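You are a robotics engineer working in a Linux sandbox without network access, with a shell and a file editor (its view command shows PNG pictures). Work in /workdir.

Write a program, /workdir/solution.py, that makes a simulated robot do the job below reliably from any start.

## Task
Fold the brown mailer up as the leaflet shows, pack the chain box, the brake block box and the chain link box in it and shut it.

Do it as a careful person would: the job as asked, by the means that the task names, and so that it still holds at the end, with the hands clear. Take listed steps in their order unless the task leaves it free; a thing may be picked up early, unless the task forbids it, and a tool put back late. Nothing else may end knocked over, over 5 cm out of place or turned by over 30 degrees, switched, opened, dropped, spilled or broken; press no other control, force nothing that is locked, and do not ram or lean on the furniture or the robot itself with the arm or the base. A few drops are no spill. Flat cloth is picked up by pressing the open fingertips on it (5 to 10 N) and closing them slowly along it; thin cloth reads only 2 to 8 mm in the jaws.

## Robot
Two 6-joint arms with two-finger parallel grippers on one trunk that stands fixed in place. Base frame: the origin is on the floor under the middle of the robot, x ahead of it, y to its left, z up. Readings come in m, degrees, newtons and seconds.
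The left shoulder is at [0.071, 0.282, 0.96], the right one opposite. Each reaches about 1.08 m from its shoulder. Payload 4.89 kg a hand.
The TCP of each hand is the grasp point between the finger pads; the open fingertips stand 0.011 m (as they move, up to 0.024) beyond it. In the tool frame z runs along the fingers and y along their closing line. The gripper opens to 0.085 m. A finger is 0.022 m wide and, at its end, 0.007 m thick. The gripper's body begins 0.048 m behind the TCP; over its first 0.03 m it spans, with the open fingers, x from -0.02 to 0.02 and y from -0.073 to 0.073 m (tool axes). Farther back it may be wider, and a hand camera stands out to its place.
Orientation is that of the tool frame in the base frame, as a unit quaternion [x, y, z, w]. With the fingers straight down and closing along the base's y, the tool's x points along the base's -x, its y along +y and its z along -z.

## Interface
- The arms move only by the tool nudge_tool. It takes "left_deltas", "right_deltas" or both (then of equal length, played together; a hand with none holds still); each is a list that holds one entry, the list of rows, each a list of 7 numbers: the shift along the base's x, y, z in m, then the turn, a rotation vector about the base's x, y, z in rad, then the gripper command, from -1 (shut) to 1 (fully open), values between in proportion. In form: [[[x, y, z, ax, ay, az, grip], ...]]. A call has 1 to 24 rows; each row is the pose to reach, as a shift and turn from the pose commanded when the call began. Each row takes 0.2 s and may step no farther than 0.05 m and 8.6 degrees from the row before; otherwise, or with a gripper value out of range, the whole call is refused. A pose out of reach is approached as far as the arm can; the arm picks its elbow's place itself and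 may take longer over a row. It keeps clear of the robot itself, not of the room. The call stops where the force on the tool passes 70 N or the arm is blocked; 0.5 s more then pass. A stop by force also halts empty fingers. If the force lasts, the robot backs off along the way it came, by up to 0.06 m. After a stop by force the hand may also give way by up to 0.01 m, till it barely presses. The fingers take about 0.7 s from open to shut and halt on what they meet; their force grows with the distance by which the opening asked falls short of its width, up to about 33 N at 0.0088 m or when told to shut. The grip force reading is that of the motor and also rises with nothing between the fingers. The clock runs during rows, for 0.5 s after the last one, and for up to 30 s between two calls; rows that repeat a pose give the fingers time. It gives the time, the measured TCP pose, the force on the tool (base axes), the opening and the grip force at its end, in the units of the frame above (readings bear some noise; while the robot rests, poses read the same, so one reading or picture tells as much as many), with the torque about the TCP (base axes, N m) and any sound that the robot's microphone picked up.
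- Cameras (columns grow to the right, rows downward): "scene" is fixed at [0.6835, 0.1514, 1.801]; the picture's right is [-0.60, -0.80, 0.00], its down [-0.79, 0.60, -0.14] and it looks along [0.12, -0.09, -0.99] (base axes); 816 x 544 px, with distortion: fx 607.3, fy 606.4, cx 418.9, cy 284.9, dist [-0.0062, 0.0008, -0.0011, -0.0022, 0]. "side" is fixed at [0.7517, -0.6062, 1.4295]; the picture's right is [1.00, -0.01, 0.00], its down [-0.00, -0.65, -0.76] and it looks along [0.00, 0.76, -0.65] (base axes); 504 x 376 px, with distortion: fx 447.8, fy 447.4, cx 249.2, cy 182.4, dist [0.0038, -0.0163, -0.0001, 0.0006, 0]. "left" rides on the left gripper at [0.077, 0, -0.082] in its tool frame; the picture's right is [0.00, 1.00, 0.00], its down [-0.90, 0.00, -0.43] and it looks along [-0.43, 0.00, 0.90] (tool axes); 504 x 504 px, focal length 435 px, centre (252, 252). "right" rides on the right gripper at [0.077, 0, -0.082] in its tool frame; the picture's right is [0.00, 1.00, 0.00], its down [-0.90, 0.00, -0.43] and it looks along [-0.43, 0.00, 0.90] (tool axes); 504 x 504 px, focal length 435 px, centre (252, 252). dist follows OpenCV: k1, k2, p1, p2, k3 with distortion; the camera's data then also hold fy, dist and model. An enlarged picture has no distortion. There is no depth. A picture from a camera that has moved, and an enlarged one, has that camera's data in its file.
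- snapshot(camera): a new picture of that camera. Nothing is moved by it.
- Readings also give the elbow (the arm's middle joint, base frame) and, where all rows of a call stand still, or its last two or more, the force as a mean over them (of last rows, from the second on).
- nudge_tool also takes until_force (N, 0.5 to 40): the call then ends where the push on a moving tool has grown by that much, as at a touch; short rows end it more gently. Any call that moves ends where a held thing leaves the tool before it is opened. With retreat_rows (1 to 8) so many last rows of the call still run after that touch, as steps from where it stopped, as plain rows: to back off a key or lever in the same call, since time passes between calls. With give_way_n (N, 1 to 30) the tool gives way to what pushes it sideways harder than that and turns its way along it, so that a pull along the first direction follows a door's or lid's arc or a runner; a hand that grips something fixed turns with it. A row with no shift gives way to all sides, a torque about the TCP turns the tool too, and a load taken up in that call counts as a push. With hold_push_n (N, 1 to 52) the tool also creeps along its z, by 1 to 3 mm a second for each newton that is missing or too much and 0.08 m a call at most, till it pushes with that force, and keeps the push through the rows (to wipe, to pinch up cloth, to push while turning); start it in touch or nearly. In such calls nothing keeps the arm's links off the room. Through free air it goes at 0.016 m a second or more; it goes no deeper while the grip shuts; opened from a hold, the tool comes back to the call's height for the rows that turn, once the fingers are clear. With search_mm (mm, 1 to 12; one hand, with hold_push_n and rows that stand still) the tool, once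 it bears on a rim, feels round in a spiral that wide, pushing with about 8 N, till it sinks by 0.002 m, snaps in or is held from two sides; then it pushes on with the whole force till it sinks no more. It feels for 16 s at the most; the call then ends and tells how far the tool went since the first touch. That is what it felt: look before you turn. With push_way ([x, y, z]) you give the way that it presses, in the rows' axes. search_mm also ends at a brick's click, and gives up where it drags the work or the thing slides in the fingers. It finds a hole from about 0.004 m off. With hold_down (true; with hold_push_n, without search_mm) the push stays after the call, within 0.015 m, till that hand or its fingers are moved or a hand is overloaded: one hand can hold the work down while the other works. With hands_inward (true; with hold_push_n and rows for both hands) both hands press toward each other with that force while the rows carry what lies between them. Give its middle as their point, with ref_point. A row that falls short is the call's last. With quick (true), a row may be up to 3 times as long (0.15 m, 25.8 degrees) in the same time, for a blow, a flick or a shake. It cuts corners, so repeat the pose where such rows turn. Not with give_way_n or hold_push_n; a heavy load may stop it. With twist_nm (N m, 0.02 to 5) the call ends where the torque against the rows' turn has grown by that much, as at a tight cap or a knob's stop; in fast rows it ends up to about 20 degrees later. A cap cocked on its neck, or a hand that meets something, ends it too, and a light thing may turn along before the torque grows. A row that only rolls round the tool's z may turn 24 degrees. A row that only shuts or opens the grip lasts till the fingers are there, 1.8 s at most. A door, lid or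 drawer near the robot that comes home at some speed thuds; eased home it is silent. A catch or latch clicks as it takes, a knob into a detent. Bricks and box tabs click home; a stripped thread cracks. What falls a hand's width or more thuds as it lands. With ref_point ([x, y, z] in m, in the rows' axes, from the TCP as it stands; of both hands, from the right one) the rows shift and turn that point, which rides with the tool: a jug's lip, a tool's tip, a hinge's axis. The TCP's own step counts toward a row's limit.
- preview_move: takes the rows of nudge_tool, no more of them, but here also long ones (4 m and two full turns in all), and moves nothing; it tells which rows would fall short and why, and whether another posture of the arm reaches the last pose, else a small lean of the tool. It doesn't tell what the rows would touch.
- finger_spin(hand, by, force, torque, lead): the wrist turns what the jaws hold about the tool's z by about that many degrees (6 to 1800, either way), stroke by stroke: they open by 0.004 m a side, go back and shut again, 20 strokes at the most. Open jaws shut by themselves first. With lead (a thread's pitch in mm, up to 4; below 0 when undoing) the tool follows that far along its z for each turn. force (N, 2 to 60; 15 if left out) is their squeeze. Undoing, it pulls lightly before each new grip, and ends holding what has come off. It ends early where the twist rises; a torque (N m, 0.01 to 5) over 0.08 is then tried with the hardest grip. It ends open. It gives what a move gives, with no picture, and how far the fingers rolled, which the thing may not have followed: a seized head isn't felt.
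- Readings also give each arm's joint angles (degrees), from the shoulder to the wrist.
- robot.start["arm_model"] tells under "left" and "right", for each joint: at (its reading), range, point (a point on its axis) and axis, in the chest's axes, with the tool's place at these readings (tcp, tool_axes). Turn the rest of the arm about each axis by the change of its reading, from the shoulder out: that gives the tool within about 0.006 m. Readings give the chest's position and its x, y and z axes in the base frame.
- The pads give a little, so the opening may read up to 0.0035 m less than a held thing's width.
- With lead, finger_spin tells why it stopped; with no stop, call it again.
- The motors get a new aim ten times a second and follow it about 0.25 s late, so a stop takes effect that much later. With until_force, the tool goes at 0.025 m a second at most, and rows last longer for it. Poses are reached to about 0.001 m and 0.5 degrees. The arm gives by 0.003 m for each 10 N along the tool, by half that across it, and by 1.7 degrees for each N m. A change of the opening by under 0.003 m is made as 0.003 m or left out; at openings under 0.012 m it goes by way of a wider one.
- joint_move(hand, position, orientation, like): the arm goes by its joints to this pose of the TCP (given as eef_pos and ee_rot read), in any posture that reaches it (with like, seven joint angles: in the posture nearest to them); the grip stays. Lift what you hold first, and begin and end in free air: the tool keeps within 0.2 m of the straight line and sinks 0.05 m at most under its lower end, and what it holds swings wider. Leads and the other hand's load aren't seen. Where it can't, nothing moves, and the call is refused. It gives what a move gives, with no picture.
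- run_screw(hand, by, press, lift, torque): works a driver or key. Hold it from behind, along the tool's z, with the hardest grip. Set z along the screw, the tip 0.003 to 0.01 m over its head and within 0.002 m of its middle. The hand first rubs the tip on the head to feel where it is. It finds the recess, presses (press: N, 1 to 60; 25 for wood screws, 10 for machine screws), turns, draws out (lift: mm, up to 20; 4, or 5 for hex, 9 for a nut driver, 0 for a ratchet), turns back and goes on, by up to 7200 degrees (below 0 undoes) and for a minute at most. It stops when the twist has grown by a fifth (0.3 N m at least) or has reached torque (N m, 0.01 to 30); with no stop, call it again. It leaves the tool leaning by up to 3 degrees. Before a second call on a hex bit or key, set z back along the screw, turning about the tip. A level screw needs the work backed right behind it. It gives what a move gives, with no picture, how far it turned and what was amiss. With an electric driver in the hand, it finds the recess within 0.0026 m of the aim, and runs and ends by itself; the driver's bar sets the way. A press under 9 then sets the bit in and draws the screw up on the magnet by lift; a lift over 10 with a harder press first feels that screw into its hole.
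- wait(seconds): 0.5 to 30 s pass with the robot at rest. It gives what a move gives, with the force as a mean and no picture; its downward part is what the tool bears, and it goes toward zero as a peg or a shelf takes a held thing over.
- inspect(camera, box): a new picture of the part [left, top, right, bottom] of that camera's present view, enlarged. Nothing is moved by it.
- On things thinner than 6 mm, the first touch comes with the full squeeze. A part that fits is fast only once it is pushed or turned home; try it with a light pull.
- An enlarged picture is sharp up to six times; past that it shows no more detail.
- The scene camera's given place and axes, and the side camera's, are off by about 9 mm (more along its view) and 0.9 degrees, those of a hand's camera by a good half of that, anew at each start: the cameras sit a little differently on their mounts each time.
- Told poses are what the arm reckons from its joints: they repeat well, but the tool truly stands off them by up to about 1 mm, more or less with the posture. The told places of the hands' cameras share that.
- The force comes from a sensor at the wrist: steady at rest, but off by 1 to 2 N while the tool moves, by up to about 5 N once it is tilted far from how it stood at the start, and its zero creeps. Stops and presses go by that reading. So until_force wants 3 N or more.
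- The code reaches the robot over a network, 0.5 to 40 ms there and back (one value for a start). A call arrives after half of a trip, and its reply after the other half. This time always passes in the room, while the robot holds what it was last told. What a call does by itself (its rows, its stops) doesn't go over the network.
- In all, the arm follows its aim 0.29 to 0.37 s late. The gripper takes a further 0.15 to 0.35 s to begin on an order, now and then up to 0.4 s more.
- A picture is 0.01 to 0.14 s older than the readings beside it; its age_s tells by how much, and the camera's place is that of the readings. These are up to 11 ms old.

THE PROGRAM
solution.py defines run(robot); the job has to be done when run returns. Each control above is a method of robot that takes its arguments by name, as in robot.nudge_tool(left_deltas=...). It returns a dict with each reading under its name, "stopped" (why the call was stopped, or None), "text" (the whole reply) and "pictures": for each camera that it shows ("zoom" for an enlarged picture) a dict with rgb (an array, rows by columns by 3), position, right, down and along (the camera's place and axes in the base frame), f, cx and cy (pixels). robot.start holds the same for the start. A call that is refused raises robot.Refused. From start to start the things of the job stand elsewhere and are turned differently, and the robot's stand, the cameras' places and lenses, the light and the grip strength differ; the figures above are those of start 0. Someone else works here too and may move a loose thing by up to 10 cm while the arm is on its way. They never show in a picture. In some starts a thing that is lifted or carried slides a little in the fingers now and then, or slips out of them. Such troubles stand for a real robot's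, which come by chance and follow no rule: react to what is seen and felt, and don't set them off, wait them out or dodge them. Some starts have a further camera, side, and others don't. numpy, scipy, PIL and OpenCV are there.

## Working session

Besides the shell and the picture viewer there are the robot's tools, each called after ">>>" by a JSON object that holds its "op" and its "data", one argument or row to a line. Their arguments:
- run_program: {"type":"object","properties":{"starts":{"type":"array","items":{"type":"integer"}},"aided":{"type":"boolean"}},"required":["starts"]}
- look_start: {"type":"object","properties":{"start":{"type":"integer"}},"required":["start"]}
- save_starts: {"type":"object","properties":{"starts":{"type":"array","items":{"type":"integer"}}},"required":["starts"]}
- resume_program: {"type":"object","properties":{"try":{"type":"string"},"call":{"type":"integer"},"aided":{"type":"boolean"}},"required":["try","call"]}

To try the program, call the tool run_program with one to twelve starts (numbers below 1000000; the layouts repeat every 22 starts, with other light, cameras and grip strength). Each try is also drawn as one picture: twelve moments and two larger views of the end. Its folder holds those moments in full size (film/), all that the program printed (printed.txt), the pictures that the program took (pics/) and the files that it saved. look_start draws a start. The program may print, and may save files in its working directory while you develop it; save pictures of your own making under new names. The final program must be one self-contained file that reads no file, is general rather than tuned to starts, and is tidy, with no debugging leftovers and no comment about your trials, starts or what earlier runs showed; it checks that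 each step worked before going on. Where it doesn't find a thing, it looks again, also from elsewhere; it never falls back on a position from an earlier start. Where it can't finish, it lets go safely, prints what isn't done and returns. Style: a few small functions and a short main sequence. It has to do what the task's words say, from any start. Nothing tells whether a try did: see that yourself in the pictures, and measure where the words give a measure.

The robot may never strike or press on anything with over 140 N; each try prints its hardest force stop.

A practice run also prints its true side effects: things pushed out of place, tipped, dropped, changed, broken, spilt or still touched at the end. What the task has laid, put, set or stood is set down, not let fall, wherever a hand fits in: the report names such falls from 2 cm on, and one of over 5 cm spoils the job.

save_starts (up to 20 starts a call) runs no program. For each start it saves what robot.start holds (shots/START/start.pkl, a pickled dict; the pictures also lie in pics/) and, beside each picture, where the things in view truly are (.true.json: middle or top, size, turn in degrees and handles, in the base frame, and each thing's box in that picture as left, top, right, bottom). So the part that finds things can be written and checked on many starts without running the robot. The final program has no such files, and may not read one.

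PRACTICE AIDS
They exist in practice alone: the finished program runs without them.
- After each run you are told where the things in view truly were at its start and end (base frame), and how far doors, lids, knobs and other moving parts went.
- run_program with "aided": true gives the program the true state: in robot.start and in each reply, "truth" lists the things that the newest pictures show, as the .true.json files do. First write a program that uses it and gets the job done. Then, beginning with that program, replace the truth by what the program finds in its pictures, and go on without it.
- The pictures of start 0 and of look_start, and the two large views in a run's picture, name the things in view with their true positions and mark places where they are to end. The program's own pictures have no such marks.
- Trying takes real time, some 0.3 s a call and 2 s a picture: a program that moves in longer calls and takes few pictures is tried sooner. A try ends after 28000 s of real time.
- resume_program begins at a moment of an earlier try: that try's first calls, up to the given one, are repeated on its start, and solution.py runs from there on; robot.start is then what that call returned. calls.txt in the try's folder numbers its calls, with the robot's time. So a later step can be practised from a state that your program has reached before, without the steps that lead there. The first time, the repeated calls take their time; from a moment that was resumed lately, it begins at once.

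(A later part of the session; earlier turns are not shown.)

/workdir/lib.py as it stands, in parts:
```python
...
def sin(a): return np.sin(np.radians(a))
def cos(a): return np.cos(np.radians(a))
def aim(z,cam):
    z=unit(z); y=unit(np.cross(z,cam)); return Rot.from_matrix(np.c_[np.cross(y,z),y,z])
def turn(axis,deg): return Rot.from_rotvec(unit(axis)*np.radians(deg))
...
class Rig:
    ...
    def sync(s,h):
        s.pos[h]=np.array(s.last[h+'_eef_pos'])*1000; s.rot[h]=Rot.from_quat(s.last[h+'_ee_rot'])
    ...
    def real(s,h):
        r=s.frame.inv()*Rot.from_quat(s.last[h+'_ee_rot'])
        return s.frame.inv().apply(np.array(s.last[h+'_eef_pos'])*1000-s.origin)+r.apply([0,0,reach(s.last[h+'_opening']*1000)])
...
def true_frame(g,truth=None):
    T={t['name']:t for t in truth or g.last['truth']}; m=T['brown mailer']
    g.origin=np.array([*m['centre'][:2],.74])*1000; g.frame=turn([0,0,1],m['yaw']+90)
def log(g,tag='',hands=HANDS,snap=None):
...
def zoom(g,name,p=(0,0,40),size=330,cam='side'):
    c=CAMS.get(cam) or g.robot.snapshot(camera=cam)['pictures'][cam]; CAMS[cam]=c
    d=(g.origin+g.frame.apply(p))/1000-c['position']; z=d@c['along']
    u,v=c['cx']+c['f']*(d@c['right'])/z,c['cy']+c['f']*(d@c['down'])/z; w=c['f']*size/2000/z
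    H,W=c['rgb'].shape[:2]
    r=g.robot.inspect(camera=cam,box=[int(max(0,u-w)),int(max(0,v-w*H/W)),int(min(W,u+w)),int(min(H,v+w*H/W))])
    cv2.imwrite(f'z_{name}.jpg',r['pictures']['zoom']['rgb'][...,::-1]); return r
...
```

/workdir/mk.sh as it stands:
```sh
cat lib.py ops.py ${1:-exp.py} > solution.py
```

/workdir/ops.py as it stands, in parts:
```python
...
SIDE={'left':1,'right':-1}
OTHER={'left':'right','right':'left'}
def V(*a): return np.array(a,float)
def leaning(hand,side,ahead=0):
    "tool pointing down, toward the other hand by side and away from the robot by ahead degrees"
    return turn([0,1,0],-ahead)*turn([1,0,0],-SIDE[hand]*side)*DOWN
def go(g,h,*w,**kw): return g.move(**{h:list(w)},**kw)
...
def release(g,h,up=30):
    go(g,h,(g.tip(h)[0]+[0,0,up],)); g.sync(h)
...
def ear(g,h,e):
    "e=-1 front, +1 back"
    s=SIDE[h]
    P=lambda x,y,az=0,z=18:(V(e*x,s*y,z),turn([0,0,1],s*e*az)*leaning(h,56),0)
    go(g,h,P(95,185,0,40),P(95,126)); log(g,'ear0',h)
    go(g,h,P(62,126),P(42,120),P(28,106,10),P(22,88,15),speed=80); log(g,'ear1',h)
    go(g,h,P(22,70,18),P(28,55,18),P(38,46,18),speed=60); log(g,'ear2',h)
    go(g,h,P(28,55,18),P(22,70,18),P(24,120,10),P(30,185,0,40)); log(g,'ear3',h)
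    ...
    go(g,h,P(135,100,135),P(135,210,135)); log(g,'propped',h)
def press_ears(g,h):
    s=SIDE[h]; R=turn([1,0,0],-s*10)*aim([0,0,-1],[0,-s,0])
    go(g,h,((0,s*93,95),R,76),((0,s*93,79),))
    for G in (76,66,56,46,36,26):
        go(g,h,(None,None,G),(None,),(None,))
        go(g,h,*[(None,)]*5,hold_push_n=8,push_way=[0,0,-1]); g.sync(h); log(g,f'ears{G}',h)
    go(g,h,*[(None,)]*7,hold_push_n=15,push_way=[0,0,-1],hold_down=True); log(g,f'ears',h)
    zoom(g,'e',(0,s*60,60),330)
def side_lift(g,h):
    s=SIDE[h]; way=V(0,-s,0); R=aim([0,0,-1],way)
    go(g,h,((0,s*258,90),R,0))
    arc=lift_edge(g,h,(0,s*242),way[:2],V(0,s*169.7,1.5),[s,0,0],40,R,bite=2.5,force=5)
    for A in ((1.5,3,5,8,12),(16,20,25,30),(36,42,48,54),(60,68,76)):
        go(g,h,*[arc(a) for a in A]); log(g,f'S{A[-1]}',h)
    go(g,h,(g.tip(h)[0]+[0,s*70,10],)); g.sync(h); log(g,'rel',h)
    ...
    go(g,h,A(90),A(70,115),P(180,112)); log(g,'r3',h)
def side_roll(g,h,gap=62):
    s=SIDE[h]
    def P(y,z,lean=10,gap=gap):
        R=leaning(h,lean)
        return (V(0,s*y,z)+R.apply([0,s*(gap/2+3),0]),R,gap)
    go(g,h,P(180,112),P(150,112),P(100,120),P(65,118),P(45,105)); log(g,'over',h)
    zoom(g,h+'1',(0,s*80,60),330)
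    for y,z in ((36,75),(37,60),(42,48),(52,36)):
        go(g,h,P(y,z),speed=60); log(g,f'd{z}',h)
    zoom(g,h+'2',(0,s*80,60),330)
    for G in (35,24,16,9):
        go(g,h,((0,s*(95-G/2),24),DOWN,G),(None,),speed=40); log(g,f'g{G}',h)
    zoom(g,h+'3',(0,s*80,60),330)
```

```bash
cd /workdir && python - <<'E'
s=open('/workdir/ops.py').read()
s=s[:s.index('def side_roll')]+'''def side_roll(g,h,gap=62):
    s=SIDE[h]
    def P(y,z,lean=10,gap=gap):
        R=leaning(h,lean,8)
        return (V(0,s*y,z)+R.apply([0,s*(gap/2+3),0]),R,gap)
    go(g,h,P(180,112),P(150,112),P(100,120),P(65,118),P(45,105)); log(g,'over',h)
    go(g,h,P(36,75),P(38,60),P(44,48),speed=60); log(g,'down',h)
    for G,z in ((45,42),(35,40),(24,38),(16,38),(9,38),(0,38)):
        go(g,h,((0,s*min(90,95-G/2),z),leaning(h,0,8),G),(None,),speed=40); log(g,f'g{G}',h)
    zoom(g,h+'3',(0,s*80,60),330)
    go(g,h,(None,None,40),(None,),(None,)); log(g,'open')
'''
open('/workdir/ops.py','w').write(s)
E
cat > exp.py <<'E'
def run(robot):
    g=Rig(robot); g.last=robot.wait(seconds=.5); true_frame(g); log(g,'start')
    side_roll(g,'right')
    release(g,'left',90); log(g,'free',snap='side')
E
sh mk.sh; tail -2 runs/022_start12/calls.txt
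```

```text
86 171.9 s nudge_tool
87 172.0 s inspect
```

>>> {"op": "resume_program", "data": {
  "try": "022_start12",
  "call": 86,
  "aided": true
}}

```text
start 12: the program ran to its end; ended at 194 s after 14 calls; force stops 0; side effects: mailer right inner is still touched; picture: runs/023_start12/film.png
truly, at the start (base frame, m): brown mailer middle [0.752, 0.211, 0.741], turned -90.0 degrees; chain box middle [0.687, -0.18, 0.758], turned 104.0 degrees; brown mailer inside top [0.756, 0.211, 0.743], turned -90.0 degrees; brake block box middle [0.772, -0.157, 0.758], turned 99.0 degrees; chain link box middle [0.857, -0.148, 0.757], turned 106.0 degrees; brown mailer left front ear middle [0.661, 0.326, 0.741], turned to -0.0 degrees (shut 90.0, open 0.0); brown mailer front wall middle [0.66, 0.211, 0.741], turned to 0.0 degrees (shut 90.0, open 0.0); brown mailer left outer wall middle [0.752, 0.341, 0.741], turned to -0.0 degrees (shut 90.0, open 0.0); brown mailer left wall top middle [0.752, 0.381, 0.741], turned to 0.0 degrees (shut 90.0, open 0.0); order board middle [0.773, -0.162, 0.744], turned 102.0 degrees; brown mailer left inner wall middle [0.752, 0.42, 0.741], turned to 0.0 degrees (shut 90.0, open 0.0); brown mailer right front ear middle [0.661, 0.096, 0.741], turned to -0.0 degrees (shut 90.0, open 0.0); brown mailer left back ear middle [0.844, 0.327, 0.741], turned to 0.0 degrees (shut 90.0, open 0.0); brown mailer back wall middle [0.846, 0.212, 0.741], turned to -0.0 degrees (shut 90.0, open 0.0); brown mailer right outer wall middle [0.753, 0.081, 0.741], turned to -0.0 degrees (shut 90.0, open 0.0); brown mailer right inner wall middle [0.753, 0.002, 0.741], turned to 0.0 degrees (shut 90.0, open 0.0)
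truly, at the end (base frame, m): brown mailer middle [0.706, 0.202, 0.741], turned -91.0 degrees; chain box middle [0.687, -0.18, 0.758], turned 104.0 degrees; brown mailer inside top [0.71, 0.202, 0.743], turned -91.0 degrees; brake block box middle [0.772, -0.157, 0.758], turned 99.0 degrees; chain link box middle [0.857, -0.148, 0.757], turned 106.0 degrees; brown mailer right inner wall middle [0.705, 0.131, 0.791], turned to 120.4 degrees (shut 90.0, open 0.0); brown mailer right wall top middle [0.705, 0.11, 0.818], turned to 26.3 degrees (shut 90.0, open 0.0); brown mailer right outer wall middle [0.705, 0.109, 0.778], turned to 89.8 degrees (shut 90.0, open 0.0); brown mailer right back ear middle [0.744, 0.111, 0.781], turned to 89.5 degrees (shut 90.0, open 0.0); brown mailer right front ear middle [0.656, 0.113, 0.784], turned to 89.4 degrees (shut 90.0, open 0.0); brown mailer left lid wing middle [0.795, 0.31, 0.865], turned to -1.3 degrees (shut 90.0, open 0.0); brown mailer back wall middle [0.771, 0.201, 0.777], turned to 76.9 degrees (shut 90.0, open 0.0); brown mailer front wall middle [0.634, 0.203, 0.774], turned to 64.7 degrees (shut 90.0, open 0.0); brown mailer right lid wing middle [0.789, 0.092, 0.866], turned to 5.3 degrees (shut 90.0, open 0.0); brown mailer left back ear middle [0.748, 0.299, 0.781], turned to 71.3 degrees (shut 90.0, open 0.0); brown mailer left front ear middle [0.658, 0.3, 0.784], turned to 73.1 degrees (shut 90.0, open 0.0)
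truly, parts that move: brown mailer left front ear turns from 90 (shut) to 0 (open) degrees: -0 at the start, -4.9 to 162.7 on the way, 73.1 at the end; brown mailer front wall turns from 90 (shut) to 0 (open) degrees: 0 at the start, 0 to 138 on the way, 64.7 at the end; brown mailer left outer wall turns from 90 (shut) to 0 (open) degrees: -0 at the start, -0 to 0.4 on the way, 0 at the end; brown mailer left wall top turns from 90 (shut) to 0 (open) degrees: 0 at the start, 0 to 0 on the way, -0 at the end; brown mailer left inner wall turns from 90 (shut) to 0 (open) degrees: 0 at the start, 0 to 0 on the way, -0 at the end; brown mailer right front ear turns from 90 (shut) to 0 (open) degrees: -0 at the start, -4.9 to 162 on the way, 89.4 at the end; brown mailer left back ear turns from 90 (shut) to 0 (open) degrees: 0 at the start, -5.4 to 159.3 on the way, 71.3 at the end; brown mailer back wall turns from 90 (shut) to 0 (open) degrees: -0 at the start, -0 to 138 on the way, 76.9 at the end
```

```bash
cd /workdir && ./L; ./M
```

```text
== /workdir/runs/023_start12
start t=173 L(3.3,93.0,52.2) F(-0.7,0.1,7.0) o31.3 R(-6.4,-188.8,104.4) F(-0.8,0.7,-1.1) o0.0 M=0,0,2y0t0 bw=92 fw=69 l=-13 lbe=76 lfe=80 llw=-4 riw=31 rlw=5 rwt=1
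over t=178 R(1.2,-79.2,99.9) F(-0.5,0.0,0.9) o62.3 M=0,0,1y-1t0 lbe=77 llw=-3 rbe=89 rfe=89 riw=58 row=89 rwt=9
down t=181 R(1.4,-78.3,42.9) F(0.2,1.0,1.3) o62.3 lfe=79 rbe=90 rfe=90 riw=116 row=90 rwt=12
g45 t=183 R(0.5,-73.3,42.7) F(0.2,0.3,1.7) o45.7 M=1,0,1y-1t0 bw=89 lbe=76 rfe=89 riw=124 row=89 rwt=10
g35 t=185 R(0.7,-77.4,40.9) F(-0.8,2.5,1.9) o36.4 M=1,-1,1y-1t0 lfe=78 llw=-2 rfe=90 riw=128 row=90 rwt=13
   >> ['stopped in row 2 (right hand): the held thing left the tool; the commanded pose is now the measured one']
g24 t=187 R(0.3,-85.5,39.8) F(0.5,-1.4,1.3) o29.9 M=1,-6,1y-1t0 lbe=72 lfe=74 llw=-3 riw=126 rwt=24
g16 t=189 R(0.5,-87.0,39.5) F(-0.5,-0.4,4.5) o28.1 lbe=71 riw=124 rwt=29
g9 t=190 R(0.5,-87.7,39.7) F(1.9,4.1,3.5) o26.6 M=1,-7,1y-1t0 lfe=73 riw=123 rwt=31
g0 t=191 R(0.5,-87.8,39.7) F(1.0,4.1,3.1) o26.6 riw=122
open t=192 L(2.9,92.9,41.5) F(-0.8,0.1,4.3) o31.0 R(0.2,-88.9,38.5) F(-0.5,1.2,2.6) o40.0 rfe=89 riw=120 rwt=27
free t=194 L(3.0,92.2,128.4) F(-0.1,0.0,-1.0) o28.8 R(0.4,-89.0,38.3) F(0.0,0.6,1.9) o40.0 M=1,-8,1y-1t0 bw=77 fw=65 llw=-1 rwt=26
```

```bash
cd /workdir && python - <<'E'
s=open('/workdir/ops.py').read()
s+='''def press_top(g,h):
    s=SIDE[h]; R=lambda a:turn([1,0,0],-s*a)*aim([0,0,-1],[0,-s,0])
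    go(g,h,((0,s*72,90),R(15)),((0,s*84,85),R(0)),speed=40); log(g,'top',h)
    for f in (10,20,30,40):
        go(g,h,*[(None,)]*5,hold_push_n=f,push_way=[0,0,-1]); log(g,f'top{f}',h)
    zoom(g,h+'t',(0,s*80,60),250)
    g.sync(h); go(g,h,((0,s*100,100),),((0,s*180,115),)); g.sync(h); log(g,'rel',h)
'''
open('/workdir/ops.py','w').write(s)
E
cat > exp.py <<'E'
def run(robot):
    g=Rig(robot); g.last=robot.wait(seconds=.5); true_frame(g); log(g,'start')
    press_top(g,'right'); side_roll(g,'right')
E
sh mk.sh; sed -n 68,70p runs/022_start12/calls.txt
```

```text
68 141.7 s nudge_tool
69 143.4 s nudge_tool
70 145.3 s nudge_tool
```

>>> {"op": "resume_program", "data": {
  "try": "022_start12",
  "call": 69,
  "aided": true
}}

```text
start 12: the program ran to its end; ended at 172 s after 19 calls; force stops 0; side effects: mailer is still touched; mailer right inner is still touched; picture: runs/024_start12/film.png
truly, at the start (base frame, m): brown mailer middle [0.752, 0.211, 0.741], turned -90.0 degrees; chain box middle [0.687, -0.18, 0.758], turned 104.0 degrees; brown mailer inside top [0.756, 0.211, 0.743], turned -90.0 degrees; brake block box middle [0.772, -0.157, 0.758], turned 99.0 degrees; chain link box middle [0.857, -0.148, 0.757], turned 106.0 degrees; brown mailer left front ear middle [0.661, 0.326, 0.741], turned to -0.0 degrees (shut 90.0, open 0.0); brown mailer front wall middle [0.66, 0.211, 0.741], turned to 0.0 degrees (shut 90.0, open 0.0); brown mailer left outer wall middle [0.752, 0.341, 0.741], turned to -0.0 degrees (shut 90.0, open 0.0); brown mailer left wall top middle [0.752, 0.381, 0.741], turned to 0.0 degrees (shut 90.0, open 0.0); order board middle [0.773, -0.162, 0.744], turned 102.0 degrees; brown mailer left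 inner wall middle [0.752, 0.42, 0.741], turned to 0.0 degrees (shut 90.0, open 0.0); brown mailer right front ear middle [0.661, 0.096, 0.741], turned to -0.0 degrees (shut 90.0, open 0.0); brown mailer left back ear middle [0.844, 0.327, 0.741], turned to 0.0 degrees (shut 90.0, open 0.0); brown mailer back wall middle [0.846, 0.212, 0.741], turned to -0.0 degrees (shut 90.0, open 0.0); brown mailer right outer wall middle [0.753, 0.081, 0.741], turned to -0.0 degrees (shut 90.0, open 0.0); brown mailer right inner wall middle [0.753, 0.002, 0.741], turned to 0.0 degrees (shut 90.0, open 0.0)
truly, at the end (base frame, m): brown mailer middle [0.706, 0.207, 0.741], turned -89.0 degrees; chain box middle [0.687, -0.18, 0.758], turned 104.0 degrees; brown mailer inside top [0.71, 0.207, 0.743], turned -89.0 degrees; brake block box middle [0.772, -0.157, 0.758], turned 99.0 degrees; chain link box middle [0.857, -0.148, 0.757], turned 106.0 degrees; brown mailer right wall top middle [0.706, 0.115, 0.818], turned to 32.2 degrees (shut 90.0, open 0.0); brown mailer right inner wall middle [0.706, 0.135, 0.79], turned to 116.8 degrees (shut 90.0, open 0.0); brown mailer right outer wall middle [0.706, 0.113, 0.778], turned to 89.7 degrees (shut 90.0, open 0.0); brown mailer right front ear middle [0.659, 0.116, 0.784], turned to 89.4 degrees (shut 90.0, open 0.0); brown mailer right back ear middle [0.755, 0.117, 0.784], turned to 89.5 degrees (shut 90.0, open 0.0); brown mailer front wall middle [0.635, 0.206, 0.775], turned to 67.0 degrees (shut 90.0, open 0.0); brown mailer back wall middle [0.778, 0.207, 0.775], turned to 64.7 degrees (shut 90.0, open 0.0); brown mailer left front ear middle [0.657, 0.301, 0.784], turned to 79.2 degrees (shut 90.0, open 0.0); brown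 mailer left back ear middle [0.754, 0.302, 0.784], turned to 77.9 degrees (shut 90.0, open 0.0); brown mailer left outer wall middle [0.704, 0.337, 0.742], turned to 0.0 degrees (shut 90.0, open 0.0); brown mailer right lid wing middle [0.804, 0.099, 0.861], turned to 5.4 degrees (shut 90.0, open 0.0)
truly, parts that move: brown mailer left front ear turns from 90 (shut) to 0 (open) degrees: -0 at the start, -4.9 to 162.7 on the way, 79.2 at the end; brown mailer front wall turns from 90 (shut) to 0 (open) degrees: 0 at the start, 0 to 138 on the way, 67 at the end; brown mailer left outer wall turns from 90 (shut) to 0 (open) degrees: -0 at the start, -0 to 0.4 on the way, 0 at the end; brown mailer left wall top turns from 90 (shut) to 0 (open) degrees: 0 at the start, 0 to 0 on the way, -0 at the end; brown mailer left inner wall turns from 90 (shut) to 0 (open) degrees: 0 at the start, 0 to 0 on the way, -0 at the end; brown mailer right front ear turns from 90 (shut) to 0 (open) degrees: -0 at the start, -4.9 to 162 on the way, 89.4 at the end; brown mailer left back ear turns from 90 (shut) to 0 (open) degrees: 0 at the start, -5.4 to 159.3 on the way, 77.9 at the end; brown mailer back wall turns from 90 (shut) to 0 (open) degrees: -0 at the start, -0 to 138 on the way, 64.7 at the end
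```

```bash
cd /workdir && ./L; ./M
```

```text
== /workdir/runs/024_start12
start t=144 L(0.3,6.9,3.3) F(-2.6,2.1,29.7) o0.0 R(-3.4,-62.0,96.0) F(-0.4,-1.0,2.1) o0.0 M=0,0,1y0t0 bw=65 fw=68 lbe=78 lfe=79 rbe=101 rfe=103 riw=52 rlw=5 row=95 rwt=9
top t=146 R(0.4,-84.5,83.6) F(0.7,0.3,2.7) o0.0 rbe=83 rfe=84 riw=86 row=77 rwt=12
top10 t=148 R(0.4,-84.1,78.7) F(-2.2,-0.8,5.5) o0.0 riw=100
top20 t=150 R(0.4,-83.8,78.2) F(-5.2,-1.8,20.1) o0.0 rbe=84 row=78
top30 t=152 R(0.4,-83.4,77.7) F(-8.0,-1.5,30.9) o0.0
top40 t=153 R(0.4,-83.0,77.6) F(-10.0,-1.6,39.8) o0.0 riw=101
rel t=155 R(0.4,-181.3,93.7) F(-0.2,0.3,0.4) o0.0 rbe=82 rfe=80 riw=58 row=45 rwt=1
over t=159 R(0.7,-78.5,99.1) F(-0.2,-0.4,0.6) o62.3 fw=67 rbe=84 rfe=85 riw=77 row=80 rwt=4
down t=161 R(0.6,-75.5,45.8) F(0.0,5.0,5.5) o64.4 bw=64 rbe=88 rfe=88 riw=116 row=87 rwt=7
g45 t=163 R(-0.3,-72.1,42.6) F(-0.5,1.7,0.8) o46.1 rbe=89 rfe=89 riw=126 row=90 rwt=8
g35 t=164 R(-0.5,-76.4,41.1) F(-0.3,3.9,1.5) o36.7 rbe=90 rfe=90 riw=128 rwt=14
g24 t=166 R(-0.4,-79.8,40.9) F(1.4,9.1,3.3) o29.9 bw=65 riw=124 rwt=24
g16 t=168 R(-0.8,-81.8,41.0) F(0.0,13.7,3.2) o28.8 M=0,-1,1y0t0 riw=122 rwt=28
g9 t=169 R(-0.6,-84.2,40.6) F(-0.4,15.8,2.8) o28.4 M=0,-3,1y1t0 rbe=89 rfe=89 riw=121 rwt=30
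g0 t=170 R(-0.6,-84.3,40.6) F(-0.4,15.3,3.1) o28.4 riw=120 rwt=31
open t=172 L(-0.2,5.5,3.2) F(-2.3,-1.6,29.3) o0.0 R(-0.2,-89.0,40.9) F(-2.1,2.8,5.9) o41.0 rbe=90 riw=117 rwt=32
```

```bash
cd /workdir && python - <<'E'
s=open('/workdir/ops.py').read()
s=s[:s.index('def press_top')]+'''def press_top(g,h):
    s=SIDE[h]
    def A(a,r,lean):
        R=turn([1,0,0],-s*lean)*aim([0,0,-1],[0,-s,0])
        return (V(0,s*(93.3+r*cos(a)),1.5+r*sin(a))-R.apply([11,0,0]),R,0)
    go(g,h,A(80,108,40),A(46,108,40),A(42,91,40)); log(g,'back',h)
    go(g,h,A(60,91,35),A(80,91,25),A(98,91,15)); log(g,'98',h)
    go(g,h,A(99,86,15),A(92,83,15),A(80,82,20),speed=40); log(g,'top',h)
    for f in (15,25,35):
        go(g,h,*[(None,)]*5,hold_push_n=f); log(g,f'top{f}',h)
    zoom(g,h+'t',(0,s*80,60),250)
    g.sync(h); go(g,h,A(75,100,20),((0,s*180,115),)); g.sync(h); log(g,'rel',h)
'''
open('/workdir/ops.py','w').write(s)
E
sh mk.sh
```

```text
(no output)
```

>>> {"op": "resume_program", "data": {
  "try": "022_start12",
  "call": 69,
  "aided": true
}}

```text
start 12: the program ran to its end; ended at 172 s after 20 calls; force stops 0; side effects: mailer is still touched; mailer right inner is still touched; picture: runs/025_start12/film.png
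truly, at the start (base frame, m): brown mailer middle [0.752, 0.211, 0.741], turned -90.0 degrees; chain box middle [0.687, -0.18, 0.758], turned 104.0 degrees; brown mailer inside top [0.756, 0.211, 0.743], turned -90.0 degrees; brake block box middle [0.772, -0.157, 0.758], turned 99.0 degrees; chain link box middle [0.857, -0.148, 0.757], turned 106.0 degrees; brown mailer left front ear middle [0.661, 0.326, 0.741], turned to -0.0 degrees (shut 90.0, open 0.0); brown mailer front wall middle [0.66, 0.211, 0.741], turned to 0.0 degrees (shut 90.0, open 0.0); brown mailer left outer wall middle [0.752, 0.341, 0.741], turned to -0.0 degrees (shut 90.0, open 0.0); brown mailer left wall top middle [0.752, 0.381, 0.741], turned to 0.0 degrees (shut 90.0, open 0.0); order board middle [0.773, -0.162, 0.744], turned 102.0 degrees; brown mailer left inner wall middle [0.752, 0.42, 0.741], turned to 0.0 degrees (shut 90.0, open 0.0); brown mailer right front ear middle [0.661, 0.096, 0.741], turned to -0.0 degrees (shut 90.0, open 0.0); brown mailer left back ear middle [0.844, 0.327, 0.741], turned to 0.0 degrees (shut 90.0, open 0.0); brown mailer back wall middle [0.846, 0.212, 0.741], turned to -0.0 degrees (shut 90.0, open 0.0); brown mailer right outer wall middle [0.753, 0.081, 0.741], turned to -0.0 degrees (shut 90.0, open 0.0); brown mailer right inner wall middle [0.753, 0.002, 0.741], turned to 0.0 degrees (shut 90.0, open 0.0)
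truly, at the end (base frame, m): brown mailer middle [0.706, 0.207, 0.741], turned -90.0 degrees; chain box middle [0.687, -0.18, 0.758], turned 104.0 degrees; brown mailer inside top [0.71, 0.207, 0.743], turned -90.0 degrees; brake block box middle [0.772, -0.157, 0.758], turned 99.0 degrees; chain link box middle [0.857, -0.148, 0.757], turned 106.0 degrees; brown mailer right wall top middle [0.707, 0.115, 0.818], turned to 31.9 degrees (shut 90.0, open 0.0); brown mailer right inner wall middle [0.706, 0.136, 0.79], turned to 116.9 degrees (shut 90.0, open 0.0); brown mailer right outer wall middle [0.707, 0.113, 0.778], turned to 89.7 degrees (shut 90.0, open 0.0); brown mailer right front ear middle [0.66, 0.116, 0.784], turned to 89.4 degrees (shut 90.0, open 0.0); brown mailer right back ear middle [0.756, 0.117, 0.784], turned to 89.5 degrees (shut 90.0, open 0.0); brown mailer front wall middle [0.635, 0.206, 0.775], turned to 67.3 degrees (shut 90.0, open 0.0); brown mailer back wall middle [0.779, 0.207, 0.774], turned to 63.8 degrees (shut 90.0, open 0.0); brown mailer left front ear middle [0.658, 0.301, 0.783], turned to 79.2 degrees (shut 90.0, open 0.0); brown mailer left back ear middle [0.755, 0.302, 0.784], turned to 77.9 degrees (shut 90.0, open 0.0); brown mailer left outer wall middle [0.705, 0.337, 0.742], turned to 0.1 degrees (shut 90.0, open 0.0); brown mailer right lid wing middle [0.806, 0.099, 0.861], turned to 5.4 degrees (shut 90.0, open 0.0)
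truly, parts that move: brown mailer left front ear turns from 90 (shut) to 0 (open) degrees: -0 at the start, -0 to 79.2 on the way, 79.2 at the end; brown mailer front wall turns from 90 (shut) to 0 (open) degrees: 0 at the start, 0 to 68.5 on the way, 67.3 at the end; brown mailer left outer wall turns from 90 (shut) to 0 (open) degrees: -0 at the start, -0 to 0.1 on the way, 0.1 at the end; brown mailer left wall top turns from 90 (shut) to 0 (open) degrees: 0 at the start, 0 to 0 on the way, 0 at the end; brown mailer left inner wall turns from 90 (shut) to 0 (open) degrees: 0 at the start, 0 to 0 on the way, 0 at the end; brown mailer right front ear turns from 90 (shut) to 0 (open) degrees: -0 at the start, -0 to 102.7 on the way, 89.4 at the end; brown mailer left back ear turns from 90 (shut) to 0 (open) degrees: 0 at the start, 0 to 77.9 on the way, 77.9 at the end; brown mailer back wall turns from 90 (shut) to 0 (open) degrees: -0 at the start, -0 to 65.4 on the way, 63.8 at the end
```

```bash
cd /workdir && ./L; ./M
```

```text
== /workdir/runs/025_start12
start t=144 L(0.3,6.9,3.3) F(-2.6,2.1,29.7) o0.0 R(-3.4,-62.0,96.0) F(-0.4,-1.0,2.1) o0.0 M=0,0,1y0t0 bw=65 fw=68 lbe=78 lfe=79 rbe=101 rfe=103 riw=52 rlw=5 row=95 rwt=9
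back t=146 R(0.2,-170.0,53.9) F(-1.4,0.6,-0.9) o0.0 rbe=82 rfe=82 riw=31 row=46 rwt=1
98 t=148 R(0.3,-92.3,87.7) F(0.2,-1.6,-0.2) o0.0 rbe=98 rfe=99 riw=33 row=94 rwt=3
top t=150 R(0.7,-117.7,76.9) F(-0.8,0.3,-1.2) o0.0 rbe=85 rfe=85 riw=32 row=80 rwt=2
top15 t=152 R(0.7,-115.0,76.0) F(-5.8,-3.0,14.8) o0.0 bw=64 rbe=86 rfe=86 row=82 rwt=-2
top25 t=153 R(0.8,-112.3,75.9) F(-6.2,-4.1,25.0) o0.0 rbe=87 rfe=87 row=84 rwt=-6
top35 t=155 R(0.6,-109.6,75.6) F(-9.2,-4.5,35.6) o0.0 rbe=88 rfe=88 row=86 rwt=-12
rel t=156 R(0.1,-180.3,95.2) F(-0.1,-0.2,-0.8) o0.0 rbe=82 rfe=82 riw=31 row=48 rwt=-1
over t=161 R(0.8,-79.3,99.3) F(-0.3,-1.0,1.0) o62.3 fw=67 rbe=97 rfe=98 riw=53 row=93 rwt=8
down t=163 R(1.1,-78.4,42.7) F(-0.9,0.3,1.8) o62.6 rbe=92 rfe=92 riw=116 row=91 rwt=12
g45 t=164 R(-0.4,-72.5,42.3) F(-0.6,1.3,1.2) o45.4 rbe=89 rfe=89 riw=125 row=90 rwt=9
g35 t=166 R(-0.6,-76.1,41.0) F(-0.7,4.6,0.7) o36.7 rbe=90 rfe=90 riw=127 rwt=14
g24 t=168 R(-0.7,-80.3,40.7) F(-1.4,8.1,3.6) o30.2 riw=124 rwt=24
g16 t=169 R(-0.5,-81.8,40.7) F(0.3,15.2,3.0) o29.2 M=0,-1,1y0t0 riw=122 rwt=27
g9 t=170 R(-0.7,-83.7,40.7) F(0.0,17.5,2.7) o28.8 M=0,-3,1y0t0 rfe=89 riw=121 rwt=29
g0 t=171 R(-0.6,-83.9,40.7) F(-0.2,17.0,2.7) o28.4 rbe=89 riw=120 rwt=31
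open t=172 L(0.4,4.7,3.3) F(-0.2,-2.7,29.3) o0.0 R(-0.7,-89.0,41.6) F(-0.4,3.7,5.9) o41.8 rbe=90 riw=117 rwt=32
```

```bash
cd /workdir && python - <<'E'
s=open('/workdir/ops.py').read()
a=s.index("    go(g,h,A(80,108,40)"); b=s.index("    for f in (15,25,35)")
s=s[:a]+'''    go(g,h,A(118,96,20),A(122,86,0),A(126,77,0),speed=80); log(g,'bend',h)
    go(g,h,A(110,100,10),A(80,104,30),A(48,100,30),A(46,87,30)); log(g,'back',h)
    go(g,h,A(62,87,25),A(76,87,22)); log(g,'76',h)
    go(g,h,A(79,84,22),A(80,82,22),speed=20); log(g,'top',h)
'''+s[b:]
open('/workdir/ops.py','w').write(s)
E
sh mk.sh
```

```text
(no output)
```

>>> {"op": "resume_program", "data": {
  "try": "022_start12",
  "call": 69,
  "aided": true
}}

```text
start 12: the program ran to its end; ended at 179 s after 21 calls; force stops 0; side effects: mailer is still touched; mailer right inner is still touched; picture: runs/026_start12/film.png
truly, at the start (base frame, m): brown mailer middle [0.752, 0.211, 0.741], turned -90.0 degrees; chain box middle [0.687, -0.18, 0.758], turned 104.0 degrees; brown mailer inside top [0.756, 0.211, 0.743], turned -90.0 degrees; brake block box middle [0.772, -0.157, 0.758], turned 99.0 degrees; chain link box middle [0.857, -0.148, 0.757], turned 106.0 degrees; brown mailer left front ear middle [0.661, 0.326, 0.741], turned to -0.0 degrees (shut 90.0, open 0.0); brown mailer front wall middle [0.66, 0.211, 0.741], turned to 0.0 degrees (shut 90.0, open 0.0); brown mailer left outer wall middle [0.752, 0.341, 0.741], turned to -0.0 degrees (shut 90.0, open 0.0); brown mailer left wall top middle [0.752, 0.381, 0.741], turned to 0.0 degrees (shut 90.0, open 0.0); order board middle [0.773, -0.162, 0.744], turned 102.0 degrees; brown mailer left inner wall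 middle [0.752, 0.42, 0.741], turned to 0.0 degrees (shut 90.0, open 0.0); brown mailer right front ear middle [0.661, 0.096, 0.741], turned to -0.0 degrees (shut 90.0, open 0.0); brown mailer left back ear middle [0.844, 0.327, 0.741], turned to 0.0 degrees (shut 90.0, open 0.0); brown mailer back wall middle [0.846, 0.212, 0.741], turned to -0.0 degrees (shut 90.0, open 0.0); brown mailer right outer wall middle [0.753, 0.081, 0.741], turned to -0.0 degrees (shut 90.0, open 0.0); brown mailer right inner wall middle [0.753, 0.002, 0.741], turned to 0.0 degrees (shut 90.0, open 0.0)
truly, at the end (base frame, m): brown mailer middle [0.706, 0.21, 0.741], turned -90.0 degrees; chain box middle [0.687, -0.18, 0.758], turned 104.0 degrees; brown mailer inside top [0.71, 0.21, 0.743], turned -90.0 degrees; brake block box middle [0.772, -0.157, 0.758], turned 99.0 degrees; chain link box middle [0.857, -0.148, 0.757], turned 106.0 degrees; brown mailer right inner wall middle [0.707, 0.112, 0.816], turned to 104.2 degrees (shut 90.0, open 0.0); brown mailer right outer wall middle [0.707, 0.098, 0.773], turned to 59.2 degrees (shut 90.0, open 0.0); brown mailer right wall top middle [0.707, 0.078, 0.808], turned to 7.3 degrees (shut 90.0, open 0.0); brown mailer right front ear middle [0.659, 0.113, 0.783], turned to 75.4 degrees (shut 90.0, open 0.0); brown mailer right back ear middle [0.756, 0.117, 0.784], turned to 81.6 degrees (shut 90.0, open 0.0); brown mailer front wall middle [0.636, 0.21, 0.775], turned to 67.7 degrees (shut 90.0, open 0.0); brown mailer back wall middle [0.778, 0.21, 0.775], turned to 64.5 degrees (shut 90.0, open 0.0); brown mailer left front ear middle [0.659, 0.304, 0.783], turned to 79.2 degrees (shut 90.0, open 0.0); brown mailer left back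 ear middle [0.755, 0.305, 0.784], turned to 77.9 degrees (shut 90.0, open 0.0); brown mailer left outer wall middle [0.705, 0.34, 0.742], turned to 0.0 degrees (shut 90.0, open 0.0); brown mailer right lid wing middle [0.804, 0.102, 0.861], turned to 5.4 degrees (shut 90.0, open 0.0)
truly, parts that move: brown mailer left front ear turns from 90 (shut) to 0 (open) degrees: -0 at the start, -0 to 79.2 on the way, 79.2 at the end; brown mailer front wall turns from 90 (shut) to 0 (open) degrees: 0 at the start, 0 to 68.5 on the way, 67.7 at the end; brown mailer left outer wall turns from 90 (shut) to 0 (open) degrees: -0 at the start, -0 to 0.1 on the way, 0 at the end; brown mailer left wall top turns from 90 (shut) to 0 (open) degrees: 0 at the start, 0 to 0 on the way, 0 at the end; brown mailer left inner wall turns from 90 (shut) to 0 (open) degrees: 0 at the start, 0 to 0 on the way, 0 at the end; brown mailer right front ear turns from 90 (shut) to 0 (open) degrees: -0 at the start, -0 to 102.7 on the way, 75.4 at the end; brown mailer left back ear turns from 90 (shut) to 0 (open) degrees: 0 at the start, 0 to 77.9 on the way, 77.9 at the end; brown mailer back wall turns from 90 (shut) to 0 (open) degrees: -0 at the start, -0 to 65.4 on the way, 64.5 at the end
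```

```bash
cd /workdir && ./L; ./M
```

```text
== /workdir/runs/026_start12
start t=144 L(0.3,6.9,3.3) F(-2.6,2.1,29.7) o0.0 R(-3.4,-62.0,96.0) F(-0.4,-1.0,2.1) o0.0 M=0,0,1y0t0 bw=65 fw=68 lbe=78 lfe=79 rbe=101 rfe=103 riw=52 rlw=5 row=95 rwt=9
bend t=146 R(-0.1,-58.7,63.7) F(-0.4,0.7,4.0) o0.0 rbe=89 rfe=89 riw=118 row=89 rwt=12
back t=149 R(0.7,-163.9,57.1) F(-1.0,0.8,-0.8) o0.0 rbe=82 rfe=82 riw=60 row=49 rwt=2
76 t=150 R(0.2,-124.3,81.1) F(-0.1,-0.3,-1.2) o0.0 row=70
top t=151 R(0.5,-118.5,78.4) F(-2.7,-1.7,3.6) o0.0 riw=81 row=72 rwt=4
top15 t=153 R(0.5,-116.5,78.2) F(-5.1,-4.5,14.5) o0.0 riw=82 row=73 rwt=5
top25 t=155 R(0.4,-115.5,78.2) F(-7.0,-7.8,24.2) o0.0 riw=92 row=74 rwt=9
top35 t=156 R(0.3,-113.9,78.5) F(-9.7,-9.9,33.5) o0.0 riw=93 rwt=12
rel t=158 R(0.2,-177.4,97.6) F(-0.6,0.3,-1.2) o0.0 riw=60 row=49 rwt=2
over t=162 R(1.1,-78.8,99.7) F(-0.3,0.1,0.3) o62.3 rbe=83 rfe=83 riw=80 row=76 rwt=4
down t=164 R(1.5,-78.4,51.3) F(1.9,0.3,9.8) o75.2 bw=64 fw=67 rbe=95 rfe=98 riw=103 row=68 rwt=8
   >> ['stopped in row 3 (right hand): the held thing left the tool; the commanded pose is now the measured one']
g45 t=166 R(-0.1,-72.1,50.4) F(-1.4,0.0,3.7) o66.2 rbe=82 rfe=101 row=73 rwt=7
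g35 t=167 R(0.4,-77.3,47.5) F(1.7,0.3,6.6) o65.9 rfe=91 row=68
g24 t=168 R(-0.2,-82.7,45.9) F(2.2,0.1,5.5) o66.2 rfe=82 riw=104 row=64
g16 t=170 R(-0.1,-86.5,46.0) F(1.7,2.4,5.7) o65.9 fw=68 rfe=76 row=62
g9 t=171 R(-0.1,-88.8,46.3) F(1.6,1.5,5.8) o65.5 rfe=75 row=60
g0 t=177 R(-0.1,-89.8,45.3) F(-0.1,0.3,6.0) o65.9 row=59
   >> ['stopped in row 3 (right hand): the held thing left the tool; the commanded pose is now the measured one']
open t=179 L(0.5,6.8,3.3) F(-1.0,2.8,31.5) o0.0 R(0.3,-90.1,44.4) F(-2.0,-1.1,3.7) o65.5
```

```bash
cd /workdir
cat > exp.py <<'E'
def run(robot):
    g=Rig(robot); g.last=robot.wait(seconds=.5); true_frame(g); log(g,'start')
    h='right'; s=-1; R=leaning(h,0,8)
    for k in range(2):
        go(g,h,((0,s*80,45),R,15),(None,),(None,),speed=40); log(g,'squeeze',h)
        G=g.last[h+'_opening']*1000+9
        go(g,h,((0,s*(94.5-G/2),45),R,G),(None,),(None,),speed=40); log(g,'relax',h)
        for f in (12,25):
            go(g,h,*[(None,)]*6,hold_push_n=f,push_way=[0,0,-1]); log(g,f'press{f}',h)
        g.sync(h)
        zoom(g,f'{k}',(0,s*80,60),200)
    go(g,h,((0,s*88,40),R,0),(None,),(None,),speed=40); log(g,'squeeze',h)
    zoom(g,f'e',(0,s*80,60),200)
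E
sh mk.sh; sed -n 80,84p runs/025_start12/calls.txt
```

```text
80 160.8 s nudge_tool
81 162.9 s nudge_tool
82 164.2 s nudge_tool
83 166.0 s nudge_tool
84 167.8 s nudge_tool
```

>>> {"op": "resume_program", "data": {
  "try": "025_start12",
  "call": 83,
  "aided": true
}}

```text
start 12: the program ran to its end; ended at 184 s after 14 calls; force stops 1, the hardest at 70 N; side effects: mailer is still touched; mailer right side is still touched; mailer right inner is still touched; picture: runs/027_start12/film.png
truly, at the start (base frame, m): brown mailer middle [0.752, 0.211, 0.741], turned -90.0 degrees; chain box middle [0.687, -0.18, 0.758], turned 104.0 degrees; brown mailer inside top [0.756, 0.211, 0.743], turned -90.0 degrees; brake block box middle [0.772, -0.157, 0.758], turned 99.0 degrees; chain link box middle [0.857, -0.148, 0.757], turned 106.0 degrees; brown mailer left front ear middle [0.661, 0.326, 0.741], turned to -0.0 degrees (shut 90.0, open 0.0); brown mailer front wall middle [0.66, 0.211, 0.741], turned to 0.0 degrees (shut 90.0, open 0.0); brown mailer left outer wall middle [0.752, 0.341, 0.741], turned to -0.0 degrees (shut 90.0, open 0.0); brown mailer left wall top middle [0.752, 0.381, 0.741], turned to 0.0 degrees (shut 90.0, open 0.0); order board middle [0.773, -0.162, 0.744], turned 102.0 degrees; brown mailer left inner wall middle [0.752, 0.42, 0.741], turned to 0.0 degrees (shut 90.0, open 0.0); brown mailer right front ear middle [0.661, 0.096, 0.741], turned to -0.0 degrees (shut 90.0, open 0.0); brown mailer left back ear middle [0.844, 0.327, 0.741], turned to 0.0 degrees (shut 90.0, open 0.0); brown mailer back wall middle [0.846, 0.212, 0.741], turned to -0.0 degrees (shut 90.0, open 0.0); brown mailer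 right outer wall middle [0.753, 0.081, 0.741], turned to -0.0 degrees (shut 90.0, open 0.0); brown mailer right inner wall middle [0.753, 0.002, 0.741], turned to 0.0 degrees (shut 90.0, open 0.0)
truly, at the end (base frame, m): brown mailer middle [0.705, 0.2, 0.747], turned -91.0 degrees; chain box middle [0.687, -0.18, 0.758], turned 104.0 degrees; brown mailer inside top [0.709, 0.2, 0.749], turned -91.0 degrees; brake block box middle [0.772, -0.157, 0.758], turned 99.0 degrees; chain link box middle [0.857, -0.148, 0.757], turned 106.0 degrees; brown mailer right inner wall middle [0.704, 0.131, 0.799], turned to 120.9 degrees (shut 90.0, open 0.0); brown mailer right outer wall middle [0.703, 0.11, 0.789], turned to 89.8 degrees (shut 90.0, open 0.0); brown mailer right wall top middle [0.703, 0.114, 0.829], turned to 30.6 degrees (shut 90.0, open 0.0); brown mailer right front ear middle [0.657, 0.114, 0.795], turned to 89.4 degrees (shut 90.0, open 0.0); brown mailer right back ear middle [0.752, 0.112, 0.795], turned to 89.4 degrees (shut 90.0, open 0.0); brown mailer back wall middle [0.778, 0.201, 0.78], turned to 64.0 degrees (shut 90.0, open 0.0); brown mailer front wall middle [0.635, 0.204, 0.78], turned to 67.2 degrees (shut 90.0, open 0.0); brown mailer left front ear middle [0.66, 0.298, 0.783], turned to 79.2 degrees (shut 90.0, open 0.0); brown mailer left back ear middle [0.757, 0.297, 0.784], turned to 77.9 degrees (shut 90.0, open 0.0); brown mailer left outer wall middle [0.708, 0.33, 0.741], turned to 3.5 degrees (shut 90.0, open 0.0); brown mailer right lid wing middle [0.802, 0.097, 0.873], turned to 5.4 degrees (shut 90.0, open 0.0)
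truly, parts that move: brown mailer left front ear turns from 90 (shut) to 0 (open) degrees: -0 at the start, -0 to 79.2 on the way, 79.2 at the end; brown mailer front wall turns from 90 (shut) to 0 (open) degrees: 0 at the start, 0 to 68.5 on the way, 67.2 at the end; brown mailer left outer wall turns from 90 (shut) to 0 (open) degrees: -0 at the start, -0 to 3.5 on the way, 3.5 at the end; brown mailer left wall top turns from 90 (shut) to 0 (open) degrees: 0 at the start, 0 to 0 on the way, 0 at the end; brown mailer left inner wall turns from 90 (shut) to 0 (open) degrees: 0 at the start, 0 to 0 on the way, 0 at the end; brown mailer right front ear turns from 90 (shut) to 0 (open) degrees: -0 at the start, -0 to 102.7 on the way, 89.4 at the end; brown mailer left back ear turns from 90 (shut) to 0 (open) degrees: 0 at the start, 0 to 77.9 on the way, 77.9 at the end; brown mailer back wall turns from 90 (shut) to 0 (open) degrees: -0 at the start, -0 to 65.4 on the way, 64 at the end
```

```bash
cd /workdir && ./L; ./M
```

```text
== /workdir/runs/027_start12
start t=167 L(0.5,6.8,3.3) F(-0.6,2.5,29.4) o0.0 R(-0.5,-76.3,40.8) F(-0.6,4.7,0.6) o36.7 M=0,0,1y0t0 bw=64 fw=67 lbe=78 lfe=79 rbe=90 rfe=90 riw=127 rlw=5 row=90 rwt=14
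squeeze t=168 R(-0.4,-79.8,42.7) F(1.6,6.7,-0.3) o30.2 riw=126 rwt=21
relax t=170 R(0.1,-76.8,43.7) F(-1.2,1.4,0.5) o39.2 rbe=89 rfe=89 riw=123 rwt=16
press12 t=172 R(0.5,-75.9,32.8) F(-1.0,1.7,5.3) o40.0 rbe=90 rfe=90 riw=125 rwt=20
press25 t=174 R(1.3,-75.2,20.0) F(-1.6,-1.1,18.2) o42.5 riw=121 rwt=30
   >> ['stopped in row 5 (left hand): the force on the tool passed its limit at 70 N (the readings are from after the stop); the commanded pose is now the measured one']
squeeze t=176 R(0.2,-78.4,24.5) F(-2.0,-4.1,6.0) o36.0 M=0,-2,1y0t0 rbe=89 rfe=89 riw=118 rwt=34
relax t=177 R(0.1,-72.0,40.6) F(-0.3,-2.4,-2.2) o46.1 M=0,-1,2y0t1 rbe=90 rfe=91 riw=114 rwt=22
press12 t=179 R(0.6,-71.6,27.3) F(-0.3,-4.0,5.5) o46.8 M=0,-1,1y0t0 rbe=94 rfe=94 riw=119 row=92
press25 t=182 R(0.8,-73.0,17.0) F(-0.8,-9.0,18.6) o49.3 rbe=93 rwt=26
squeeze t=184 R(-2.0,-83.0,27.6) F(1.4,8.7,-7.3) o40.0 M=-1,-10,7y-1t4 low=4 rbe=89 rfe=89 riw=121 row=90 rwt=30
```

```bash
cd /workdir && python - <<'E'
s=open('/workdir/ops.py').read()
s=s[:s.index('def press_top')]
a=s.index('def press_ears'); b=s.index('def side_lift')
s=s[:a]+'''def press_ears(g,h):
    s=SIDE[h]; R=turn([1,0,0],-s*8)*turn([0,1,0],-2)*aim([0,0,-1],[0,s,0]); o=OTHER[h]; G=60
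    P=lambda x,z:(V(x-G/2-2,s*93,z-1),R,G)
    go(g,h,((0,s*93,110),R,G),P(56,84)); go(g,h,P(56,70),until_force=4,speed=15); log(g,'touch',h)
    z0=g.real(h)[2]+1
    Q=lambda x,y,z:(V(x,-s*y,z),leaning(o,25),0)
    go(g,o,Q(-135,170,105),Q(-125,50,42),Q(-100,50,42),Q(-68,50,55)); log(g,'prop')
    r=z0-1.5-1
    go(g,h,*[P(56.5-r*sin(a),1.5+r*cos(a)) for a in (0,5,10,15,20,24,27)]); log(g,'drag')
    go(g,o,Q(-125,50,50),Q(-135,170,105)); log(g,'left')
    zoom(g,'e',(0,s*60,60),330)
'''+s[b:]
s=s.replace("((45,42),(35,40),(24,38),(16,38),(9,38),(0,38))","((45,42),(35,40),(24,36),(16,34),(0,34))").replace("min(90,95-G/2)","min(88,95-G/2)")
open('/workdir/ops.py','w').write(s)
E
cat > exp.py <<'E'
def run(robot):
    g=Rig(robot); g.last=robot.wait(seconds=.5); true_frame(g); log(g,'start')
    press_ears(g,'left'); side_roll(g,'right',70)
E
sh mk.sh
```

```text
(no output)
```

>>> {"op": "resume_program", "data": {
  "try": "022_start12",
  "call": 71,
  "aided": true
}}

```text
start 12: the program ran to its end; ended at 177 s after 17 calls; force stops 0; side effects: mailer left front ear is still touched; mailer right inner is still touched; picture: runs/028_start12/film.png
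truly, at the start (base frame, m): brown mailer middle [0.752, 0.211, 0.741], turned -90.0 degrees; chain box middle [0.687, -0.18, 0.758], turned 104.0 degrees; brown mailer inside top [0.756, 0.211, 0.743], turned -90.0 degrees; brake block box middle [0.772, -0.157, 0.758], turned 99.0 degrees; chain link box middle [0.857, -0.148, 0.757], turned 106.0 degrees; brown mailer left front ear middle [0.661, 0.326, 0.741], turned to -0.0 degrees (shut 90.0, open 0.0); brown mailer front wall middle [0.66, 0.211, 0.741], turned to 0.0 degrees (shut 90.0, open 0.0); brown mailer left outer wall middle [0.752, 0.341, 0.741], turned to -0.0 degrees (shut 90.0, open 0.0); brown mailer left wall top middle [0.752, 0.381, 0.741], turned to 0.0 degrees (shut 90.0, open 0.0); order board middle [0.773, -0.162, 0.744], turned 102.0 degrees; brown mailer left inner wall middle [0.752, 0.42, 0.741], turned to 0.0 degrees (shut 90.0, open 0.0); brown mailer right front ear middle [0.661, 0.096, 0.741], turned to -0.0 degrees (shut 90.0, open 0.0); brown mailer left back ear middle [0.844, 0.327, 0.741], turned to 0.0 degrees (shut 90.0, open 0.0); brown mailer back wall middle [0.846, 0.212, 0.741], turned to -0.0 degrees (shut 90.0, open 0.0); brown mailer right outer wall middle [0.753, 0.081, 0.741], turned to -0.0 degrees (shut 90.0, open 0.0); brown mailer right inner wall middle [0.753, 0.002, 0.741], turned to 0.0 degrees (shut 90.0, open 0.0)
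truly, at the end (base frame, m): brown mailer middle [0.725, 0.2, 0.741], turned -81.0 degrees; chain box middle [0.687, -0.18, 0.758], turned 104.0 degrees; brown mailer inside top [0.729, 0.2, 0.743], turned -81.0 degrees; brake block box middle [0.772, -0.157, 0.758], turned 99.0 degrees; chain link box middle [0.857, -0.148, 0.757], turned 106.0 degrees; brown mailer right front ear middle [0.694, 0.103, 0.783], turned to 88.7 degrees (shut 90.0, open 0.0); brown mailer right inner wall middle [0.735, 0.135, 0.8], turned to 119.7 degrees (shut 90.0, open 0.0); brown mailer right wall top middle [0.74, 0.106, 0.818], turned to 8.2 degrees (shut 90.0, open 0.0); brown mailer right outer wall middle [0.74, 0.107, 0.778], turned to 88.4 degrees (shut 90.0, open 0.0); brown mailer left front ear middle [0.663, 0.289, 0.783], turned to 71.1 degrees (shut 90.0, open 0.0); brown mailer left back ear middle [0.751, 0.302, 0.781], turned to 73.3 degrees (shut 90.0, open 0.0); brown mailer right back ear middle [0.779, 0.117, 0.782], turned to 89.0 degrees (shut 90.0, open 0.0); brown mailer front wall middle [0.656, 0.189, 0.775], turned to 68.3 degrees (shut 90.0, open 0.0); brown mailer left outer wall middle [0.704, 0.328, 0.742], turned to 0.1 degrees (shut 90.0, open 0.0); brown mailer left lid wing middle [0.783, 0.319, 0.867], turned to 1.3 degrees (shut 90.0, open 0.0); brown mailer left wall top middle [0.698, 0.368, 0.742], turned to -0.0 degrees (shut 90.0, open 0.0)
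truly, parts that move: brown mailer left front ear turns from 90 (shut) to 0 (open) degrees: -0 at the start, -0 to 79.2 on the way, 71.1 at the end; brown mailer front wall turns from 90 (shut) to 0 (open) degrees: 0 at the start, 0 to 72.6 on the way, 68.3 at the end; brown mailer left outer wall turns from 90 (shut) to 0 (open) degrees: -0 at the start, -0 to 0.2 on the way, 0.1 at the end; brown mailer left wall top turns from 90 (shut) to 0 (open) degrees: 0 at the start, 0 to 0 on the way, -0 at the end; brown mailer left inner wall turns from 90 (shut) to 0 (open) degrees: 0 at the start, 0 to 0 on the way, -0 at the end; brown mailer right front ear turns from 90 (shut) to 0 (open) degrees: -0 at the start, -0 to 102.4 on the way, 88.7 at the end; brown mailer left back ear turns from 90 (shut) to 0 (open) degrees: 0 at the start, 0 to 77.9 on the way, 73.3 at the end; brown mailer back wall turns from 90 (shut) to 0 (open) degrees: -0 at the start, -0 to 81 on the way, 76.6 at the end
```

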